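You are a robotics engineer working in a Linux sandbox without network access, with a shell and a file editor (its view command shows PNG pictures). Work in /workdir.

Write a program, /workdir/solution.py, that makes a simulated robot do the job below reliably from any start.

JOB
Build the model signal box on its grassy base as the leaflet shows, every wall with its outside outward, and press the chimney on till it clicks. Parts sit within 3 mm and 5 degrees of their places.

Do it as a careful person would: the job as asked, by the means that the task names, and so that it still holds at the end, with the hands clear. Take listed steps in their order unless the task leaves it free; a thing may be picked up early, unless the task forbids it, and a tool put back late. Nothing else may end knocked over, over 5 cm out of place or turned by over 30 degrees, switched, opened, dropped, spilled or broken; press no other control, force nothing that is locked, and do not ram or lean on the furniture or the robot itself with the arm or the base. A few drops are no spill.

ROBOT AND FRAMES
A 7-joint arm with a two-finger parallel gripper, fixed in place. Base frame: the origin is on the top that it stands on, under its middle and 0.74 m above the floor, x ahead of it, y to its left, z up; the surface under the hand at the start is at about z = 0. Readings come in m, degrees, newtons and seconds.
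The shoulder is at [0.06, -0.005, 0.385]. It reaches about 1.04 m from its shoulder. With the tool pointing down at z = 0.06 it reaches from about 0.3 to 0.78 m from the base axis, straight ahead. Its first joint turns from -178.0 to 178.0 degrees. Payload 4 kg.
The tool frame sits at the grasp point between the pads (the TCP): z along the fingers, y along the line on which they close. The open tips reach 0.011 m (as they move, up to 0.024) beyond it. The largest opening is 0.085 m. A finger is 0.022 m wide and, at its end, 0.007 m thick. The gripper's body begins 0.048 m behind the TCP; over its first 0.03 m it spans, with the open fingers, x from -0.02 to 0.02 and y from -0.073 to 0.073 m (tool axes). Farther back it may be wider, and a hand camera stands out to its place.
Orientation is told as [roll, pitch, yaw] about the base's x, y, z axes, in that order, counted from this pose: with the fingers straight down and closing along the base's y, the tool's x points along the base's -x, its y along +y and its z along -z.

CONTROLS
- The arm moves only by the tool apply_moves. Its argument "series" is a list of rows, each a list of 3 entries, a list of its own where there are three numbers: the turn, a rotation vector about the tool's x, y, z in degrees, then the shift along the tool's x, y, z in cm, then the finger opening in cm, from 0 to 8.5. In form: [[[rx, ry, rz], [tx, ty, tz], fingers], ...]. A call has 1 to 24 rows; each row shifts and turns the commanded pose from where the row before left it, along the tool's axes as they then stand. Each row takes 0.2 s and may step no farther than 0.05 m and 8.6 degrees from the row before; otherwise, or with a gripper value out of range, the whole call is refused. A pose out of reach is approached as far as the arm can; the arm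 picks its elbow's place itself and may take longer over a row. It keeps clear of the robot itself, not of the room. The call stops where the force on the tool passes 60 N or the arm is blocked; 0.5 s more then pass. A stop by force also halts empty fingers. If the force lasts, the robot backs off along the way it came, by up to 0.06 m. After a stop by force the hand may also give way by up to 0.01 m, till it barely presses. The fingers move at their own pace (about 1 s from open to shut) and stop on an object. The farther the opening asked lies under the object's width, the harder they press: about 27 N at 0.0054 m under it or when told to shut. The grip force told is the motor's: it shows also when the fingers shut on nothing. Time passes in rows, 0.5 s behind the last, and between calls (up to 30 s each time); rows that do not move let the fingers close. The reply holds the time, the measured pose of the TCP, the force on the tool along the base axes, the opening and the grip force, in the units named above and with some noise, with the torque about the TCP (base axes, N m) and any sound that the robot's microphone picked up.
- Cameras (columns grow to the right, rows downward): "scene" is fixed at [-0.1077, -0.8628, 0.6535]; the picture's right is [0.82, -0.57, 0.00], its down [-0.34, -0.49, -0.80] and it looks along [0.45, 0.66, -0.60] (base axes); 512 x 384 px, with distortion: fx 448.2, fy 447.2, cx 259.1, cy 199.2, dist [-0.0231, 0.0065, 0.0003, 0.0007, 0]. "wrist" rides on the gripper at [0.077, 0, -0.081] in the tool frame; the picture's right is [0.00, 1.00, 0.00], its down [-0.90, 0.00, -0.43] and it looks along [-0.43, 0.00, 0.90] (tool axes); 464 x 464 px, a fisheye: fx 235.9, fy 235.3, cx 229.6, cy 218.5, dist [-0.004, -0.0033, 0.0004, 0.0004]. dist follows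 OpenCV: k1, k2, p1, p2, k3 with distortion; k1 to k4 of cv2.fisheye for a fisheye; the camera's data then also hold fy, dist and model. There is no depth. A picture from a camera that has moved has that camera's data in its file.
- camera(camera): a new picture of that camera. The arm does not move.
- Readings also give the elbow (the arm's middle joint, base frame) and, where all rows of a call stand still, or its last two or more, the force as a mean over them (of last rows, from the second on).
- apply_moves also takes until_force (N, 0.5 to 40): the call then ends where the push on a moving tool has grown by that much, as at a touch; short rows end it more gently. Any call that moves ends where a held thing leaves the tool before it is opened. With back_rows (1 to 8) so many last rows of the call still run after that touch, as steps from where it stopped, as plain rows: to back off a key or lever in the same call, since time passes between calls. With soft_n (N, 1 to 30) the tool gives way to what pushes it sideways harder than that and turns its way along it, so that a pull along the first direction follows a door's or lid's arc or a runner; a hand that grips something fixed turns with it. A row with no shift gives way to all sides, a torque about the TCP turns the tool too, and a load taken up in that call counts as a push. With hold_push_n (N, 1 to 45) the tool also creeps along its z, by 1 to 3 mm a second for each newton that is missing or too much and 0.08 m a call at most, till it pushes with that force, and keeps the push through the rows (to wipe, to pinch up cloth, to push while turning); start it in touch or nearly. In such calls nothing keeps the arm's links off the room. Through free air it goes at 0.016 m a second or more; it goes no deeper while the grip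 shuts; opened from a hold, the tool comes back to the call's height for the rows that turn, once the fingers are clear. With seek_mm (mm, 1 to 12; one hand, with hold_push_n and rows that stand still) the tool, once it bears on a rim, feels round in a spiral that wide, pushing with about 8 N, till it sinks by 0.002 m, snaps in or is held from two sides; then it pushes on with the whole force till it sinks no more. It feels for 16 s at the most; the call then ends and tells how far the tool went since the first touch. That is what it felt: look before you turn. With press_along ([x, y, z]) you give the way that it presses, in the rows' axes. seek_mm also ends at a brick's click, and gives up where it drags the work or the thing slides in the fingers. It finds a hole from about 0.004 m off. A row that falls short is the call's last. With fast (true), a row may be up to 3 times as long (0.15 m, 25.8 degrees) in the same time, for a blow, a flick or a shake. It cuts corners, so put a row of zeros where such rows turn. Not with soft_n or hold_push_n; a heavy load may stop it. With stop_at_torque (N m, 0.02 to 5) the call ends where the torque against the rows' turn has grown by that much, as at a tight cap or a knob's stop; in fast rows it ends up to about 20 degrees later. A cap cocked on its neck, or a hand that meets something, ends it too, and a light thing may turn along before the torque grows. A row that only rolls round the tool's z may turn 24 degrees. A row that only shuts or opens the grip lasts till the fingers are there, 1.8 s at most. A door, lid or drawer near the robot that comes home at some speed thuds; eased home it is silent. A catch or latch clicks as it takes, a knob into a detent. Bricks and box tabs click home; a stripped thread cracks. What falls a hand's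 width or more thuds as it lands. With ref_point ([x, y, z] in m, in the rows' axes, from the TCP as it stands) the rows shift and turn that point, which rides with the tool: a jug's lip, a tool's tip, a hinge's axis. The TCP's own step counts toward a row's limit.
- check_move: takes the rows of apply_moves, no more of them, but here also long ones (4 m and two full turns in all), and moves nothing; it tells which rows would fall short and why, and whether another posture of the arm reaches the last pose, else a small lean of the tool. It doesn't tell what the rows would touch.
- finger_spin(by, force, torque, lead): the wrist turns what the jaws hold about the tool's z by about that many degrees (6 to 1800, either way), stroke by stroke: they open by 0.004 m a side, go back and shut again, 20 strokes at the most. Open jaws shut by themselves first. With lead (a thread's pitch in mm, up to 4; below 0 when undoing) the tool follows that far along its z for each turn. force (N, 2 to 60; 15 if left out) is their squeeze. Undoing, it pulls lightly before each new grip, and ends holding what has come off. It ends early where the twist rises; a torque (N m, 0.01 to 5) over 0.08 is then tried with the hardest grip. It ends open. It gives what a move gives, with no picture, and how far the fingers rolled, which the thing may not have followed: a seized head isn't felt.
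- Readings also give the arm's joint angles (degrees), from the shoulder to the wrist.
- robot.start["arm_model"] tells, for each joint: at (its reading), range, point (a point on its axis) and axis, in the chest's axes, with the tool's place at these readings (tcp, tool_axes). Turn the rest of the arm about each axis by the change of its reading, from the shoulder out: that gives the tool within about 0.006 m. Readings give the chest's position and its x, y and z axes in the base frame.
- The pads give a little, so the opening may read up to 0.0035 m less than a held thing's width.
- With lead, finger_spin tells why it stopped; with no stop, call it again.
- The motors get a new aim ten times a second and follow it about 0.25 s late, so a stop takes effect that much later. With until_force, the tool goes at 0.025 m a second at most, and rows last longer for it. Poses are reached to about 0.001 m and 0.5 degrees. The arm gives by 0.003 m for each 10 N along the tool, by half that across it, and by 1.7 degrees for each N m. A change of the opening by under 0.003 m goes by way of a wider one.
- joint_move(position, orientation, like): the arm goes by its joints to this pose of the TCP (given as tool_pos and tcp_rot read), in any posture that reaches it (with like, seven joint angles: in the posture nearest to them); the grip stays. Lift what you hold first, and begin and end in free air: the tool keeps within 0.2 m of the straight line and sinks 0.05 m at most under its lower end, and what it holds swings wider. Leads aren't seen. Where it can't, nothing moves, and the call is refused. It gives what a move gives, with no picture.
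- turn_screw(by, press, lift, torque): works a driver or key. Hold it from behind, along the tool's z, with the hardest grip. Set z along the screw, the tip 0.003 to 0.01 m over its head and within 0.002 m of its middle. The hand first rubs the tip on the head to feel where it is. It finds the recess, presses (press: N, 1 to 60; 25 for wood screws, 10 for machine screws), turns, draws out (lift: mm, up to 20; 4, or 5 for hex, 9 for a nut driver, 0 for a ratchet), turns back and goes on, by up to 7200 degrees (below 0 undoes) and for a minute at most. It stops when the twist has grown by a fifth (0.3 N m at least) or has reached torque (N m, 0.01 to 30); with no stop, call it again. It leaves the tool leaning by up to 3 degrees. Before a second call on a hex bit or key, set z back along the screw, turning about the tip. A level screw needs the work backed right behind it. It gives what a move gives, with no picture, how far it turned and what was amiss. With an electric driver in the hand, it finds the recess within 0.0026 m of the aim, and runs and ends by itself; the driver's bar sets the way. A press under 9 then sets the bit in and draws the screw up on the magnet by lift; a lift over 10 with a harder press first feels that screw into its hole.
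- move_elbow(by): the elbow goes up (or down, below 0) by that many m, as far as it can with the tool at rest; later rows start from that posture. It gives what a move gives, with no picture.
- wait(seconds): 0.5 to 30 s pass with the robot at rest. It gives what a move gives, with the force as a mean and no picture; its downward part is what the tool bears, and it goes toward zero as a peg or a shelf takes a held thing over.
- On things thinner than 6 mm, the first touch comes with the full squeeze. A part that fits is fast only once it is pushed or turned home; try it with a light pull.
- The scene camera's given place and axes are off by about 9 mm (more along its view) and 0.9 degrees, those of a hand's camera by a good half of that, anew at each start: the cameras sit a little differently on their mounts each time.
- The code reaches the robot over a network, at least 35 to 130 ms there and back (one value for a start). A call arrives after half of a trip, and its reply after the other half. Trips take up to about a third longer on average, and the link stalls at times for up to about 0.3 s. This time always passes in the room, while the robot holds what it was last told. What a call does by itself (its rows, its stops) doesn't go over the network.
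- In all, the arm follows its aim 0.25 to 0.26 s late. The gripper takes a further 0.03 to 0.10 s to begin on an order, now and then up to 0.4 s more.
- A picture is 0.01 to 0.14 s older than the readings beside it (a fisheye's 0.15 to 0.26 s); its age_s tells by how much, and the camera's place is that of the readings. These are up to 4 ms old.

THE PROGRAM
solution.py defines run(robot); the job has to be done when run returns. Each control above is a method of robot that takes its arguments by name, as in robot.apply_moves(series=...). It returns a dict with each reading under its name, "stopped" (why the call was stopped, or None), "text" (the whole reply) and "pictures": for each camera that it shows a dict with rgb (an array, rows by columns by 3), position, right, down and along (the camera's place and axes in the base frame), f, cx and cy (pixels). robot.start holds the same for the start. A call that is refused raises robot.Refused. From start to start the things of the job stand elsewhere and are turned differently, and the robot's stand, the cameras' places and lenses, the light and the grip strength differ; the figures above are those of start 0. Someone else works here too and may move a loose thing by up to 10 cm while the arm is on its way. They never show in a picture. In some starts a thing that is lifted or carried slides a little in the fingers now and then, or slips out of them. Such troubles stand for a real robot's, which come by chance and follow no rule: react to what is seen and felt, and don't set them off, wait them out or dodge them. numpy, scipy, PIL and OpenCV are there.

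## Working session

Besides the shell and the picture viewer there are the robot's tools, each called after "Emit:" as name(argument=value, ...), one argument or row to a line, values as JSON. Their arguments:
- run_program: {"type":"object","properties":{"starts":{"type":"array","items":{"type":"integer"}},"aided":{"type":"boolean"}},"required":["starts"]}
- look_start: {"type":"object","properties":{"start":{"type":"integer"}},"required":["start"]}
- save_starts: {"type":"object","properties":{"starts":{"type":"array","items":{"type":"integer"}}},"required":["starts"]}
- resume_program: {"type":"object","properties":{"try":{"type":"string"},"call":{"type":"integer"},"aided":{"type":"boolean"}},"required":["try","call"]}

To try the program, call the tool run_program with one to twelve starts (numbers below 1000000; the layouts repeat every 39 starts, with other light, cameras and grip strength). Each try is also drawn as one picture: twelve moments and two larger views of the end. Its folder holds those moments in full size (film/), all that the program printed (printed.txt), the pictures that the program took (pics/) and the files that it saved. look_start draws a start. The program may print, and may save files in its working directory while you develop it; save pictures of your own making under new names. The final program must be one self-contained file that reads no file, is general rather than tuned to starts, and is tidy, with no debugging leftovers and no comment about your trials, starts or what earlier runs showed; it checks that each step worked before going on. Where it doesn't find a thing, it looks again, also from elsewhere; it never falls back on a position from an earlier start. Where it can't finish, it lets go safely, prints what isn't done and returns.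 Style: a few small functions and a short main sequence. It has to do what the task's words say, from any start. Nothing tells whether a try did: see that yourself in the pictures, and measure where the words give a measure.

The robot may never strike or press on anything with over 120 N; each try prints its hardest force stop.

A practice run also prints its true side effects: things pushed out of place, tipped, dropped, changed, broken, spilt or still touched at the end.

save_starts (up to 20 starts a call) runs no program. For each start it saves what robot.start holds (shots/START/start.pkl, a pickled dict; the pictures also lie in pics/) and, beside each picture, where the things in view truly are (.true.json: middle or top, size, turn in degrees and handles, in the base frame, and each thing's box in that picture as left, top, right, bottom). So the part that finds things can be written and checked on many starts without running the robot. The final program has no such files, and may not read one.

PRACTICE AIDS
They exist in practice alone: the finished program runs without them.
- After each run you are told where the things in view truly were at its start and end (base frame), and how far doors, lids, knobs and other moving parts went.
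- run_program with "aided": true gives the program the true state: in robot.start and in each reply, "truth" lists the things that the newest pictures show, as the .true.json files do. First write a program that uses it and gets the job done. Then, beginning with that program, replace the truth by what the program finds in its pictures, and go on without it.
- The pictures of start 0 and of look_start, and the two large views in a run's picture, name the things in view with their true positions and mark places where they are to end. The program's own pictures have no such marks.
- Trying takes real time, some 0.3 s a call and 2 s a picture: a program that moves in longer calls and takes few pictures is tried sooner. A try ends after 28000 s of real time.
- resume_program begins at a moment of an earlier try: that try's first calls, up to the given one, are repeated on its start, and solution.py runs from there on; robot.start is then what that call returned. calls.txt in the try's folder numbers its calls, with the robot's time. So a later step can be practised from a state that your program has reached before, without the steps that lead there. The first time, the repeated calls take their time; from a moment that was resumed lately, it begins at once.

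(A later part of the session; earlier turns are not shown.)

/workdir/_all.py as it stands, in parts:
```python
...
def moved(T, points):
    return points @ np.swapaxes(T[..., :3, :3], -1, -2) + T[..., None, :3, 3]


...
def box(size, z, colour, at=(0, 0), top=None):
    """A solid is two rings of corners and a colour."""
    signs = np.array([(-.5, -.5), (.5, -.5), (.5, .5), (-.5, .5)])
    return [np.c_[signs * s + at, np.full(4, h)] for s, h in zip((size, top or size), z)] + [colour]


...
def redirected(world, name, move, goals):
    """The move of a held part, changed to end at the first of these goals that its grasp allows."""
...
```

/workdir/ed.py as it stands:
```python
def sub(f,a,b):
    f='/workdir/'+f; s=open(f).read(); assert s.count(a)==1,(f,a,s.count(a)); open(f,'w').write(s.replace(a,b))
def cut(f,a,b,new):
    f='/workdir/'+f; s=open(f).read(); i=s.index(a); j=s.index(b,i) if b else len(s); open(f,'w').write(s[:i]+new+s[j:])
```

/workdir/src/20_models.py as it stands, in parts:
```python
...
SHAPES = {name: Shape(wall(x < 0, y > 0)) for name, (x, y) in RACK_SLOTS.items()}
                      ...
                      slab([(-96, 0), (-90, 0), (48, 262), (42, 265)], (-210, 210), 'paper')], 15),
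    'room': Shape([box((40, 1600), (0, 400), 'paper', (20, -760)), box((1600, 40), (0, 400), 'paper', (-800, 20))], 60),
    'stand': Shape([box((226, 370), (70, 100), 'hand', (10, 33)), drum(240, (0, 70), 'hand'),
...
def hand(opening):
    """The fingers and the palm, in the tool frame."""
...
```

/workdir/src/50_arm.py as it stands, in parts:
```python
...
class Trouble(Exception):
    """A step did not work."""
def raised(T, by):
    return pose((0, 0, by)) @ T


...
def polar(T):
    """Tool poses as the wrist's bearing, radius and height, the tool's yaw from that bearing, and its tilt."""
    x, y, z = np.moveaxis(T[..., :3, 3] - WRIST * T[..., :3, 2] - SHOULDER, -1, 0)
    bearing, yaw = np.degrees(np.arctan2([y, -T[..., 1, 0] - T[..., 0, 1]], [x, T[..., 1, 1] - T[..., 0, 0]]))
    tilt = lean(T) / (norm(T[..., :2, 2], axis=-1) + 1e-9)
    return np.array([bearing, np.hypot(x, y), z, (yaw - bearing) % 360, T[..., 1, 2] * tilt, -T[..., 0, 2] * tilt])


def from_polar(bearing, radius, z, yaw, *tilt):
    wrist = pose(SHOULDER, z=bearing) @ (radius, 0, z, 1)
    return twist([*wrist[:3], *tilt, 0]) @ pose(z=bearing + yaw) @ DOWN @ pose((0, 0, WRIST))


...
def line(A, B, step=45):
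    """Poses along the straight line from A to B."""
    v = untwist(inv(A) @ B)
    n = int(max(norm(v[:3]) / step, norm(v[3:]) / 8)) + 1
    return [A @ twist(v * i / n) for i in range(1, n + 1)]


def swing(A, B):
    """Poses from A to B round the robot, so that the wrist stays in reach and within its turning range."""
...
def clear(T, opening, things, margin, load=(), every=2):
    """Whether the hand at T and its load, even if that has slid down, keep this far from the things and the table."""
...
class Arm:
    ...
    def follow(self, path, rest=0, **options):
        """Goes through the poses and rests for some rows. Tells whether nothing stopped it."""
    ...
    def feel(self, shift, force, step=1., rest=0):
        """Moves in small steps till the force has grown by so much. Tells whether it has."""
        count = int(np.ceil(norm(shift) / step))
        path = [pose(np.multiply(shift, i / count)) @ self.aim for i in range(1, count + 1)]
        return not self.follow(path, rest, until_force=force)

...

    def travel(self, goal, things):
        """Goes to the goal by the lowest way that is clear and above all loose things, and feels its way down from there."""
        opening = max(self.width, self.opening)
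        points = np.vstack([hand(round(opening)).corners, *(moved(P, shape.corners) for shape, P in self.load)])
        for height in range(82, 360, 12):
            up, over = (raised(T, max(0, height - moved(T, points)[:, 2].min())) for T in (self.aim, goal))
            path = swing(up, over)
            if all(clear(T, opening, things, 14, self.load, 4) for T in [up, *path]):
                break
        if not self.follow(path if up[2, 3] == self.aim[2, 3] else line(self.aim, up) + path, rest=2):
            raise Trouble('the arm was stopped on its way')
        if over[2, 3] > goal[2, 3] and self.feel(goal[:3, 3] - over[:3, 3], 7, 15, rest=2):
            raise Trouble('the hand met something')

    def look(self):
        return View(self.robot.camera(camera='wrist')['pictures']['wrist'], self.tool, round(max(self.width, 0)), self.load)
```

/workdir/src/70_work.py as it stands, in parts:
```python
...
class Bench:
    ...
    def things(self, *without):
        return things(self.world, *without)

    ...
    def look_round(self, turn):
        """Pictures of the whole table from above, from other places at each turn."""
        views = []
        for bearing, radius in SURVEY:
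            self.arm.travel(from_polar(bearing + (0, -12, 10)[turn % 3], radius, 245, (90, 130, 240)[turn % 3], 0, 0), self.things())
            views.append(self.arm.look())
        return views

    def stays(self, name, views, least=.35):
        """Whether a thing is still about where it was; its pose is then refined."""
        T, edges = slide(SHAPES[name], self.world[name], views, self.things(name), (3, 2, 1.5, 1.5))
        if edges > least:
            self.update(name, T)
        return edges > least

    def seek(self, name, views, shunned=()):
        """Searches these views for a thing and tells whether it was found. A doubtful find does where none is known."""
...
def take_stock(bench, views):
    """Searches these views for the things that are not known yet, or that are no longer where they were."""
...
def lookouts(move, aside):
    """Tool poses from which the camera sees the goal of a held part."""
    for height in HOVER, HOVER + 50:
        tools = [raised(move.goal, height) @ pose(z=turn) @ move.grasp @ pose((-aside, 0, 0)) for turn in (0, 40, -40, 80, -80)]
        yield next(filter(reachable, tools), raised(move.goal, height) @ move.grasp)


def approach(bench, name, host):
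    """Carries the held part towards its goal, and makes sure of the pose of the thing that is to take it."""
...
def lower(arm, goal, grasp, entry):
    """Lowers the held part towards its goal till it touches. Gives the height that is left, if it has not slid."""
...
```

```bash
cd /workdir && cat src/70_work.py; cat dev_common.py dev_drop.py lib.py ed.py
```

```text
# ---------------------------------------------------------------- keeping track of things

SURVEY = (-10, 400), (-50, 600), (-80, 420), (-45, 340), (25, 400), (60, 400)
LOOSE = 'base', 'leaflet', 'rack', 'floor', 'roof', 'board', 'staircase', 'locking frame', 'lever frame', 'chimney', 'stove'


class Bench:
    """The arm, the poses of the things that are known, which thing carries which, and the parts that are in place."""

    def __init__(self, robot):
        self.arm, self.world, self.carrier, self.built = Arm(robot), {'stand': np.eye(4)}, {}, []
        self.move = None

    def things(self, *without):
        return things(self.world, *without)

    def middle(self, name):
        return moved(self.world[name], SHAPES[name].middle[None])[0]

    def riders(self, name):
        return [rider for other, under in self.carrier.items() if under == name for rider in (other, *self.riders(other))]

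    def update(self, name, T):
        """Notes a new pose. What stands on the thing goes along."""
        for rider in self.riders(name):
            self.world[rider] = T @ inv(self.world[name]) @ self.world[rider]
        self.world[name] = T

    def forget(self, name):
        self.world.pop(name, None)
        self.carrier.pop(name, None)

    def look_at(self, point, distance, earlier=()):
        """A picture of a point, from a place near the hand but away from those of the earlier views."""
        def cost(T):
            eye = moved(T, View.mount[None, :3, 3])[0]
            spacing = min([110] + [norm(eye - view.camera[:3, 3]) for view in earlier])
            return abs(polar(T)[3] - polar(self.arm.aim)[3]) / 3 - 2 * spacing

        self.arm.opening = 85
        self.arm.travel(viewpoint(point, distance, self.things(), cost), self.things())
        return self.arm.look()

    def look_round(self, turn):
        """Pictures of the whole table from above, from other places at each turn."""
        views = []
        for bearing, radius in SURVEY:
            self.arm.travel(from_polar(bearing + (0, -12, 10)[turn % 3], radius, 245, (90, 130, 240)[turn % 3], 0, 0), self.things())
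            views.append(self.arm.look())
        return views

    def stays(self, name, views, least=.35):
        """Whether a thing is still about where it was; its pose is then refined."""
        T, edges = slide(SHAPES[name], self.world[name], views, self.things(name), (3, 2, 1.5, 1.5))
        if edges > least:
            self.update(name, T)
        return edges > least

    def seek(self, name, views, shunned=()):
        """Searches these views for a thing and tells whether it was found. A doubtful find does where none is known."""
        others = self.things(name, *self.riders(name))
        found = search('full rack' if name == 'rack' else name, views, others, shunned)
        if found and (convincing(found) or name not in self.world or (self.riders(name) and found.colours > .7)):
            self.update(name, found.pose)
            return True
        return False


def take_stock(bench, views):
    """Searches these views for the things that are not known yet, or that are no longer where they were."""
    world = bench.world
    for name in LOOSE:
        if name in bench.built or (bench.arm.load and bench.arm.load[0][0] is SHAPES[name]):
            continue
        new = name not in world
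        if new or slide(SHAPES[name], world[name], views, bench.things(name))[1] < .3:
            bench.seek(name, views)
        if new and name == 'rack' and name in world:
            world.update({wall: world[name] @ pose((x, y, 6)) for wall, (x, y) in RACK_SLOTS.items()})
            bench.carrier.update(dict.fromkeys(RACK_SLOTS, name))
        if new and name == 'board' and {'board', 'floor'} < set(world):
            world[name] = min((world[name] @ pose(z=turn) for turn in (0, 180)),
                              key=lambda T: norm((T @ pose((-45, -48, 0)) - world['floor'])[:2, 3]))


def get_ready(bench):
    """Sets the camera's mount on the base, and finds the things on the table."""
    mount = View.mount
    for turn in range(4):
        bench.world, View.mount = {'stand': np.eye(4)}, mount
        views, close = bench.look_round(turn), []
        bench.world['room'] = room_corner(views, bench.things())
        if bench.seek('base', views) and bench.seek('leaflet', views):
            while len(close) < 4:
                close.append(bench.look_at(bench.world['base'][:3, 3] + (0, 0, 50), 200, close))
            bench.world['base'], edges = calibrate(SHAPES['base'], bench.world['base'], close + views, bench.things('base'))
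            if edges > .5:
                bench.forget('leaflet')
                return take_stock(bench, views)
    raise Trouble('the base is not to be seen clearly')


def sight(bench, name, views):
    """Refines a part's pose from close views. Tells whether it is there."""
    standing = name in RACK_SLOTS and name in bench.carrier
    found = (settle_wall if standing else settle)(name, bench.world[name], views, bench.things(name))
    there = found.edges > .4 and found.colours > (0 if standing else .7)
    if there:
        bench.world[name] = found.pose
    return there


def locate(bench, name):
    """Makes sure of a part's pose with close views, and gives these. Where it isn't, the search goes farther and farther."""
    refuted = []
    for turn in range(6):
        views, was = [], bench.world.get(name)
        while was is not None and len(views) < 2:
            views.append(bench.look_at(bench.middle(name), 130 + SHAPES[name].radius / 2, views))
            if sight(bench, name, views):
                return views
        if views:
            refuted.append(bench.middle(name))
        if turn % 2 or not views or not bench.seek(name, views):
            views = bench.look_round(turn)
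            take_stock(bench, views)
            if name not in bench.carrier or apart(was, bench.world[name])[0] < 3:
                bench.forget(name)
                bench.seek(name, views, refuted[1:])
        else:
            bench.carrier.pop(name, None)
    raise Trouble('it is nowhere to be seen')


# ---------------------------------------------------------------- handling parts

HOVER = 58 + SLIDE
NUDGES = (0, 0), (0, 0), (.8, 0), (-.8, 0), (0, .8), (0, -.8), (1.5, 0), (-1.5, 0), (0, 1.5), (0, -1.5)


def pick(bench, name, move, views):
    """Takes a part as the move says, and lifts it."""
    arm, others = bench.arm, bench.things(name)
    tool, arm.opening = move.start @ move.grasp, float(move.opening)
    arm.travel(pose(way_out(tool) * 45) @ tool, bench.things())
    views = [*views, arm.look()]
    found = (settle_wall(name, move.start, views, others) if name in RACK_SLOTS and name in bench.carrier
             else judged(move.start, evidence_near(name, move.start, views, others), others))
    if found.edges < .35 or np.greater(apart(found.pose, move.start), (8, 10)).any():
        raise Trouble('it is not where it was')
    bench.world[name], tool = found.pose, found.pose @ move.grasp
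    arm.creep(pose(way_out(tool) * 32) @ tool, within=.7)
    if arm.feel(tool[:3, 3] - arm.tool[:3, 3], 5, 4):
        raise Trouble('the fingers met something')
    arm.creep(tool, within=.6)
    arm.grip(0)
    if abs(arm.width - move.width) > 2.5:
        arm.grip(move.opening)
        raise Trouble('the fingers missed it')
    grasp = move.grasp @ twist(untwist(inv(tool) @ arm.tool) * (1, 0, 1, 0, 1, 0))
    arm.load, bench.move = [(SHAPES[name], inv(grasp))], move._replace(start=found.pose, grasp=grasp)
    bench.forget(name)
    if not arm.follow(line(arm.aim, raised(arm.aim, 15), 5) + [raised(arm.aim, 40)]):
        raise Trouble('it does not lift')


def lookouts(move, aside):
    """Tool poses from which the camera sees the goal of a held part."""
    for height in HOVER, HOVER + 50:
        tools = [raised(move.goal, height) @ pose(z=turn) @ move.grasp @ pose((-aside, 0, 0)) for turn in (0, 40, -40, 80, -80)]
        yield next(filter(reachable, tools), raised(move.goal, height) @ move.grasp)


def approach(bench, name, host):
    """Carries the held part towards its goal, and makes sure of the pose of the thing that is to take it."""
    seat = inv(bench.world[host]) @ bench.move.goal
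    for turn in range(3):
        views = []
        for tool in lookouts(bench.move, 100 if SHAPES[name].radius > 80 else 0):
            bench.arm.travel(tool, bench.things())
            views.append(bench.arm.look())
            if bench.stays(host, views):
                bench.move = bench.move._replace(goal=bench.world[host] @ seat)
                return
        take_stock(bench, bench.look_round(turn))
        bench.move = redirected(bench.world, name, bench.move, [bench.world[host] @ seat])
    raise Trouble(f'the {host} is not to be seen clearly')


def lower(arm, goal, grasp, entry):
    """Lowers the held part towards its goal till it touches. Gives the height that is left, if it has not slid."""
    seat, foot = goal @ grasp, inv(grasp)[:3, 3]
    height = arm.tool[2, 3] - seat[2, 3]
    for low, step, force in (entry + SLIDE + 2, 8, 5), (entry + 3, 1.5, 3), (entry - 4, 1, 4), (SLIDE + 2, 4, 6), (3, 1.5, 4), (-4, 1, 4):
        if low < height - .5:
            if height > entry:
                arm.creep(raised(seat, height), foot, .35 if step < 2 else 1)
            if arm.feel((0, 0, low - height), force, step):
                return arm.tool[2, 3] - seat[2, 3]
            height = low
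    raise Trouble('there is nothing under it')


def insert(arm, goal, grasp, entry):
    """Feels the held part into its seat. As it may have slid in the fingers, a touch beside the seat tells the rim's height."""
    def again(x, y, height):
        arm.follow(line(arm.aim, raised(arm.aim, height + 3 - (arm.tool - goal @ grasp)[2, 3])))
        return lower(arm, goal @ pose((x, y, 0)), grasp, entry)

    first, inside = lower(arm, goal, grasp, entry), entry / 2 if entry < 20 else SLIDE + 2
    if first < inside:
        return
    if entry < 20:
        rim = again(4, 4, first + entry)
        inside = max(inside, rim - entry / 2)
    elif first > entry - 3:
        rim = first
    else:
        raise Trouble('it jams')
    if not any(again(x, y, max(rim, first)) < inside for x, y in NUDGES):
        raise Trouble('it does not go in')


def press(arm, till_click):
    """Pushes the held part home."""
    for force in (8, 14, 20, 28) if till_click else (7,):
        arm.feel((0, 0, -8), force)
        if not till_click or 'snap' in arm.heard or 'click' in arm.heard:
            return
    raise Trouble('it does not click')


def put(bench, name, final):
    """Takes the held part to its goal, which is its place or a stopover, and lets go there."""
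    arm = bench.arm
    host, _, entry = PLACES[name] if final else ('rack', None, 9) if name in RACK_SLOTS else (None, None, 0)
    if host:
        approach(bench, name, host)
    goal, grasp, arm.heard = bench.move.goal, bench.move.grasp, ''
    if np.greater(apart(arm.aim, raised(goal @ grasp, HOVER)), (8, 3)).any():
        arm.travel(raised(goal @ grasp, HOVER), bench.things())
    if host:
        insert(arm, goal, grasp, entry)
        press(arm, final and name == 'chimney')
        bench.carrier[name] = host
    else:
        lower(arm, goal, grasp, entry)
    bench.world[name] = goal
    arm.grip(bench.move.release)
    bench.move = None
    arm.follow(line(arm.aim, raised(arm.aim, 30), 8) + [raised(arm.aim, 60)], rest=2)


def seated(bench, name):
    """Whether a picture from where the hand is shows the part just as it should sit."""
    view = bench.arm.look()
    T, edges = fit_edges(SHAPES[name], bench.world[name], [view], bench.things(name), (1, 1, .2, .5, .2, .7))
    if edges > .42:
        bench.world[name] = T
    return edges > .42 and in_place(bench.world, name)


def in_place(world, name):
    middle = pose(SHAPES[name].middle)
    return any(np.less(apart(world[name] @ middle, T @ middle), (2, 3 + 5 * (name == 'stove'))).all()
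               for T in alike(name, place(world, name)))


def recover(bench, name, turn):
    """After trouble: backs off, looks round, and sets the part down if it is still in the hand."""
    arm, move = bench.arm, bench.move
    arm.follow([], rest=2)
    held = arm.tool @ inv(move.grasp) if move else None
    if move and arm.width < 1.5:
        arm.load, bench.move = [], None
        bench.world[name] = raised(held, move.start[2, 3] - held[2, 3])
        if name in RACK_SLOTS and apart(bench.world[name], move.start)[0] < 3:
            bench.carrier[name] = 'rack'
    arm.feel((0, 0, 40), 10, 10)
    take_stock(bench, bench.look_round(turn))
    if arm.load:
        rest = pose() if move.goal[2, 2] > .9 else max(rests(name), key=lambda T: T[2, :3] @ move.goal[2, :3])
        waits = [T @ rest for T in stopovers({**bench.world, name: held}, name)]
        bench.move = redirected(bench.world, name, move, waits)
        put(bench, name, False)


def advance(bench, name):
    """Makes one move with a part. Tells whether it is in its place now."""
    views = locate(bench, name)
    if in_place(bench.world, name):
        return True
    for stops in range(3):
        move = plan(bench.world, name, stops)
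        if move:
            pick(bench, name, move, views)
            put(bench, name, not stops)
            return not stops and seated(bench, name)
    raise Trouble('there is no way to take it')


def build_in(bench, name):
    """Takes a part to its place, starting over after trouble."""
    trouble = None
    for turn in range(12):
        try:
            if trouble:
                recover(bench, name, turn)
            trouble = None
            if advance(bench, name):
                bench.carrier[name] = PLACES[name][0]
                return bench.built.append(name)
        except Trouble as error:
            trouble = error
            print(f'{name}: {trouble}')
    raise Trouble(f'the {name} is not in its place')


def withdraw(arm):
    """Lets go of whatever is held, at the first touch below it, and lifts the hand clear."""
    if arm.load:
        arm.load = []
        arm.feel((0, 0, -arm.tool[2, 3]), 4, 3)
        arm.grip(arm.width + 10)
    arm.feel((0, 0, 100), 10, 20)


def run(robot):
    bench = Bench(robot)
    try:
        get_ready(bench)
        for name in PLACES:
            build_in(bench, name)
    except (Trouble, robot.Refused) as trouble:
        print(f'Stopped: {trouble}. Not done:', ', '.join(name for name in PLACES if name not in bench.built))
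    withdraw(bench.arm)


import pickle, time, traceback, sys
np.set_printoptions(suppress=True,linewidth=250,precision=2)
CALLS=[0]; LAST={}
def short(x):
    if isinstance(x,Sighting): return f'S(c{x.colours:.2f} e{x.edges:.2f} {untwist(x.pose)})'
    if isinstance(x,Move): return f'Move(grasp {untwist(x.grasp)} w{x.width} o{x.opening} r{x.release} lean {lean(x.start@x.grasp):.0f}/{lean(x.goal@x.grasp):.0f} goal {untwist(x.goal)})'
    if isinstance(x,np.ndarray) and x.shape==(4,4): return str(untwist(x))
    if isinstance(x,(float,np.floating)): return f'{x:.2f}'
    if isinstance(x,tuple): return '('+', '.join(map(short,x))+')'
    if isinstance(x,Shape): return [k for k,S in SHAPES.items() if S is x][0]
    if isinstance(x,list): return f'[{len(x)}]'
    return str(x)
def log(*a):
    print(f'[{CALLS[0]} v{LAST.get("view")}]',*map(short,a),file=open('log.txt','a'))
class Counted:
    def __init__(self,robot): self._r=robot
    def __getattr__(self,k):
        a=getattr(self._r,k)
        if k in('start','Refused'): return a
        def f(**kw):
            CALLS[0]+=1; r=a(**kw); LAST['time']=r.get('time',LAST.get('time'))
            if r.get('heard'): log('HEARD',r['heard'])
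            if r.get('stopped') and 'as much as was asked' not in str(r['stopped']): log('STOPPED',r['stopped'])
            with open('replies.txt','a') as o: o.write(f'{CALLS[0]} {k} '+str({q:(v if q!='series' else (len(v),np.round(np.sum([x[1] for x in v],0)*10,2).tolist(),v[-1][2])) for q,v in kw.items()})+' -> '+re.sub(r'(joint angles|elbow|chest|joints allow)[^|]*\|?','',str(r.get('text')).replace('\n',' | '))[:700]+'\n')
            return r
        return f
import re
_count=itertools.count(); SEEN={}
def look(self):
    r=self.robot.camera(camera='wrist'); p=r['pictures']['wrist']
    v=View(p,self.tool,round(max(self.width,0)),self.load); v.number=LAST['view']=next(_count); b=LAST['bench']
    q={k:x for k,x in p.items() if k!='rgb'}; q['png']=cv2.imencode('.png',p['rgb'])[1]
    pickle.dump(dict(picture=q,tool=self.tool,opening=round(max(self.width,0)),load=[(short(S),T) for S,T in self.load],mount=View.mount,truth=r.get('truth'),time=LAST.get('time'),world=dict(b.world),built=list(b.built),carrier=dict(b.carrier)),open(f'v{v.number:03d}.pkl','wb'))
    return v
Arm.look=look
def traced(name,show,owner=None):
    f=getattr(owner,name) if owner else globals()[name]
    def g(*a,**k):
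        try: r=f(*a,**k)
        except Trouble as e: log(name,*[a[i] for i in show],'TROUBLE',e); raise
        if sys._getframe(1).f_code.co_name not in('settle','<genexpr>','<listcomp>','judged','settle_big','settle_wall','search','plan') or name=='lower': log(name,*[a[i] for i in show],'->',r)
        return r
    setattr(owner,name,g) if owner else globals().__setitem__(name,g)
for n,show in dict(search=[0],settle=[0],settle_wall=[0],judged=[],slide=[0],fit_edges=[0],calibrate=[],plan=[1,2],lower=[],press=[],pick=[1],put=[1,2],seated=[1],recover=[1],redirected=[1],room_corner=[]).items(): traced(n,show)
_build_in=build_in
def build_in(bench,name):
    pickle.dump(dict(world=bench.world,built=bench.built,carrier=bench.carrier,mount=View.mount,aim=bench.arm.aim,opening=bench.arm.opening,calls=CALLS[0]),open(f'c{len(bench.built):02d}.pkl','wb'))
    log('=====',len(bench.built),name,'time',LAST.get('time'),'cpu',round(time.process_time()))
    if name not in bench.built: _build_in(bench,name)
_init=Bench.__init__
def __init(self,robot): LAST['bench']=self; _init(self,robot)
Bench.__init__=__init
_print=print
def print(*a,**k):
    if 'file' not in k: log('PRINT',*a)
    _print(*a,**k)
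_run=run
def run(robot):
    robot=Counted(robot)
    try: _run(robot)
    except Exception: traceback.print_exc(file=open('log.txt','a')); print('CRASH',repr(sys.exc_info()[1]))
    log('===== end time',LAST.get('time'),'cpu',round(time.process_time())); LAST['bench'].arm.look()


def _run(robot):
    bench=Bench(robot); get_ready(bench); arm=bench.arm; sign=1 if bench.world['base'][0,3]>320 else -1; spots=[]
    for name in RACK_SLOTS:
        try:
            views=locate(bench,name); move=plan(bench.world,name,0) or plan(bench.world,name,1); pick(bench,name,move,views)
            ring=np.array([(0,0,10)]+[pose(z=a)[:3,:3]@(60,0,10) for a in range(0,360,30)])
            cand=[np.array((x,y,0.)) for x in range(100,601,20) for y in range(-680,681,20) if 360<np.hypot(x-60,y)<660 and gap(ring+(x,y,0),bench.things(),35)==35 and all(norm(np.subtract((x,y,0),p))>135 for p in spots)]
            spot=min(cand,key=lambda p:norm(p-(300,300,0))); spots.append(spot)
            G=next(T for T in (pose(spot+(0,0,8),z=a,x=sign*25)@pose((0,-sign*15,0))@bench.move.grasp for a in range(0,360,20)) if reachable(T) and abs(polar(T)[3]-160)<100)
            arm.travel(G,bench.things()); arm.grip(60); bench.move=None; arm.follow(line(arm.aim,raised(arm.aim,80)))
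            vs=[]
            for d in 150,150,220: vs.append(bench.look_at(spot,d,vs))
            log('dropped',name,spot)
        except Trouble as e: log('trouble',e); arm.load=[]; bench.move=None
    bench.look_round(0)
import os; os.environ['OMP_NUM_THREADS']='1'; os.environ['OPENBLAS_NUM_THREADS']='1'
import glob,pickle,time,sys,json,re
exec(compile(''.join(open(f).read() for f in sorted(glob.glob('/workdir/src/*.py'))),'/workdir/_all.py','exec'))
open('/workdir/_all.py','w').write(''.join(open(f).read() for f in sorted(glob.glob('/workdir/src/*.py'))))
from base import load,save,grid,cat,bright,rot_of,camR,start,truth
np.set_printoptions(suppress=True,linewidth=200,precision=2)
cv2.setNumThreads(1)
def wire(view,things,im=None,z=2,col=(0,255,255)):
    im=bright(cv2.resize(view.rgb,None,fx=z,fy=z,interpolation=cv2.INTER_CUBIC)) if im is None else im
    for S,T in things:
        eye=moved(inv(T),view.camera[None,:3,3])[0]; P,tan,f,g=S.edges; up=S.planes[:,:3]@eye+S.planes[:,3]>0
        keep=(up[f]!=up[g])|(up[f]&((S.planes[f,:3]*S.planes[g,:3]).sum(1)<0.88)); P=P[keep]
        if not len(P): continue
        P=P[S.cast(eye,unit(P-eye))[0]>norm(P-eye,axis=1)-0.3]
        for u in (view.project(moved(T,P))+.5)*z-.5:
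            if np.abs(u).max()<5000: cv2.circle(im,tuple(np.round(u).astype(int)),0 if z<3 else 1,col,-1)
    return im
def loadview(f):
    d=load(f); p=dict(d['picture']); p['rgb']=cv2.imdecode(p['png'],1)
    v=View(p,d['tool'],d['opening'],[(SHAPES[k],T) for k,T in d.get('load',[])]); v.d=d
    return v
TRUE_NAMES={'grassy kit base':'base','windowed long brick wall':'windowed wall','plain long brick wall':'plain long wall','plain short brick wall':'plain short wall','cabin floor':'floor','round stove':'stove','slate roof':'roof','brick staircase':'staircase','brick chimney':'chimney','signal box leaflet':'leaflet'}
def true_world(things):
    w={}
    for t in things:
        n=TRUE_NAMES.get(t['name'],t['name'])
        if n not in SHAPES: continue
        w[n]=pose(np.array(t['centre'])*1000,z=t['yaw'])@pose(-SHAPES[n].middle)
    return w
def crop(view,shape,T,n=300,things=None,pad=10):
    uv=view.project(moved(T,shape.corners)); lo,hi=uv.min(0)-pad,uv.max(0)+pad; z=n/(hi-lo).max(); mid=(lo+hi)/2
    A=np.array([[z,0,n/2-z*mid[0]],[0,z,n/2-z*mid[1]]]); im=bright(cv2.warpAffine(view.rgb,A,(n,n),flags=cv2.INTER_CUBIC))
    for S,T in things if things is not None else [(shape,T)]:
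        eye=moved(inv(T),view.camera[None,:3,3])[0]; P,tan,f,g=S.edges; up=S.planes[:,:3]@eye+S.planes[:,3]>0
        keep=(up[f]!=up[g])|(up[f]&((S.planes[f,:3]*S.planes[g,:3]).sum(1)<0.88)); P=P[keep]
        if not len(P): continue
        P=P[S.cast(eye,unit(P-eye))[0]>norm(P-eye,axis=1)-0.3]
        for u in view.project(moved(T,P))@A[:,:2].T+A[:,2]:
            if np.abs(u).max()<5000: cv2.circle(im,tuple(np.round(u).astype(int)),1 if z>4 else 0,(0,255,255),-1)
    return im
log=lambda *a:None
def true_of(v,name):
    for t in v.d['truth'] or []:
        if TRUE_NAMES.get(t['name'],t['name'])==name: return t
def run_view(run,s,i):
    v=loadview(f'/workdir/runs/{run:03d}_start{s}/v{i:03d}.pkl'); View.mount=v.d['mount']
    f=f'/workdir/runs/{run:03d}_start{s}/w{i:03d}.pkl'
    v.w=pickle.load(open(f,'rb')) if os.path.exists(f) else None
    return v
def label(im,t): cv2.putText(im,t,(4,14),0,.45,(255,255,0),1); return im
def sub(f,a,b):
    s=open(f).read(); assert s.count(a)==1,(f,a,s.count(a)); open(f,'w').write(s.replace(a,b))
def sub(f,a,b):
    f='/workdir/'+f; s=open(f).read(); assert s.count(a)==1,(f,a,s.count(a)); open(f,'w').write(s.replace(a,b))
def cut(f,a,b,new):
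    f='/workdir/'+f; s=open(f).read(); i=s.index(a); j=s.index(b,i) if b else len(s); open(f,'w').write(s[:i]+new+s[j:])
```

```bash
cd /workdir && cp -r src src_old5 && python - <<'E'
from ed import *
sub('src/20_models.py',"box((40, 1600), (0, 400), 'paper', (20, -760)), box((1600, 40), (0, 400), 'paper', (-800, 20))], 60)","box((40, 1600), (0, 999), 'paper', (20, -760)), box((1600, 40), (0, 999), 'paper', (-800, 20))], 90)")
cut('src/50_arm.py',"    def travel(self","    def look(self",'''    def route(self, goal, things):
        """The lowest clear way, above all loose things, to a pose over the goal: direct, or else by a detour near the robot."""
        opening = max(self.width, self.opening)
        points = np.vstack([hand(round(opening)).corners, *(moved(P, shape.corners) for shape, P in self.load)])
        for margin, height, detour in itertools.product((14, 4, -4), range(82, 300, 12), (False, True)):
            up, over = (raised(T, max(0, height - moved(T, points)[:, 2].min())) for T in (self.aim, goal))
            bearing, _, z, yaw = (polar(up) + polar(over))[:4] / 2
            via = from_polar(bearing, 400, z, yaw, 0, 0)
            path = [up, *(swing(up, via) + swing(via, over) if detour else swing(up, over))]
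            if all(clear(T, opening, things, margin, self.load, 4) for T in path[::-1]):
                return line(self.aim, up)[:-1] + path[int(up[2, 3] == self.aim[2, 3]):]
        raise Trouble('there is no clear way')

    def travel(self, goal, things):
        """Goes over the goal and feels its way down from there."""
        path = self.route(goal, things)
        if not self.follow(path, rest=2):
            raise Trouble('the arm was stopped on its way')
        if path[-1][2, 3] > goal[2, 3] + .01 and self.feel(goal[:3, 3] - path[-1][:3, 3], 7, 15, rest=2):
            raise Trouble('the hand met something')

''')
cut('src/70_work.py',"def approach(","def lower(",'''def approach(bench, name, host):
    """Carries the held part towards its goal, and makes sure of the pose of the thing that is to take it."""
    seat = inv(bench.world[host]) @ bench.move.goal
    for turn in range(4):
        views = []
        for tool in lookouts(bench.move, 100 if SHAPES[name].radius > 80 else 0):
            bench.arm.travel(tool, bench.things())
            views.append(bench.arm.look())
            if bench.stays(host, views):
                bench.move = bench.move._replace(goal=bench.world[host] @ seat)
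                return
        if turn or not bench.seek('rack' if host == 'rack' else 'base', views):
            take_stock(bench, bench.look_round(turn))
        bench.move = redirected(bench.world, name, bench.move, [bench.world[host] @ seat])
    raise Trouble(f'the {host} is not to be seen clearly')


''')
sub('src/70_work.py',"""    take_stock(bench, bench.look_round(turn))
    if arm.load:
        rest""","""    if turn > 2 or not arm.load:
        take_stock(bench, bench.look_round(turn))
    if arm.load:
        rest""")
E
./build.sh dev_common.py; cat slides.py | head -40
```

```text
from lib import *
def rows(r,s):
    fs=sorted(glob.glob(f'runs/{r:03d}_start{s}/v*.pkl')); D=[load(f) for f in fs]; tr=lambda d,n:next((t for t in d['truth'] or [] if TRUE_NAMES.get(t['name'],t['name'])==n),None)
    last=None
    for i,d in enumerate(D):
        if d['load']:
            n,P=d['load'][0]; t=tr(d,n)
            if not t: continue
            T=d['tool']@P; c=moved(T,SHAPES[n].middle[None])[0]; e=(np.array(t['centre'])*1000-c)@T[:3,:3]
            if norm(e)>1.6 or t['tilt']>2:
                if last is None or last[0]!=n or norm(e-last[1])>1.5: print(f'{s} v{i} {n}: in-hand error (part axes) {e.round(1)} tilt {t["tilt"]} lean {lean(d["tool"]):.0f} t={d["time"]}')
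            last=(n,e)
        else: last=None
    seen={}
    for i,d in enumerate(D):
        for t in d['truth'] or []:
            n=TRUE_NAMES.get(t['name'],t['name']); c=np.array(t['centre'])*1000
            cur=[k for k in PLACES if k not in d['built']][:1]
            if n in seen and norm(c-seen[n][0])>2.5 and n not in cur and not (n in d['built'] and n not in seen[n][2]): print(f'{s} v{seen[n][1]}-{i} MOVED {n} by {(c-seen[n][0]).round()} yaw {t["yaw"]-seen[n][3]:.0f} (at {cur}) t={d["time"]}')
            seen[n]=(c,i,d['built'],t['yaw'])
if __name__=='__main__':
    for s in map(int,sys.argv[2:]): rows(int(sys.argv[1]),s)
```

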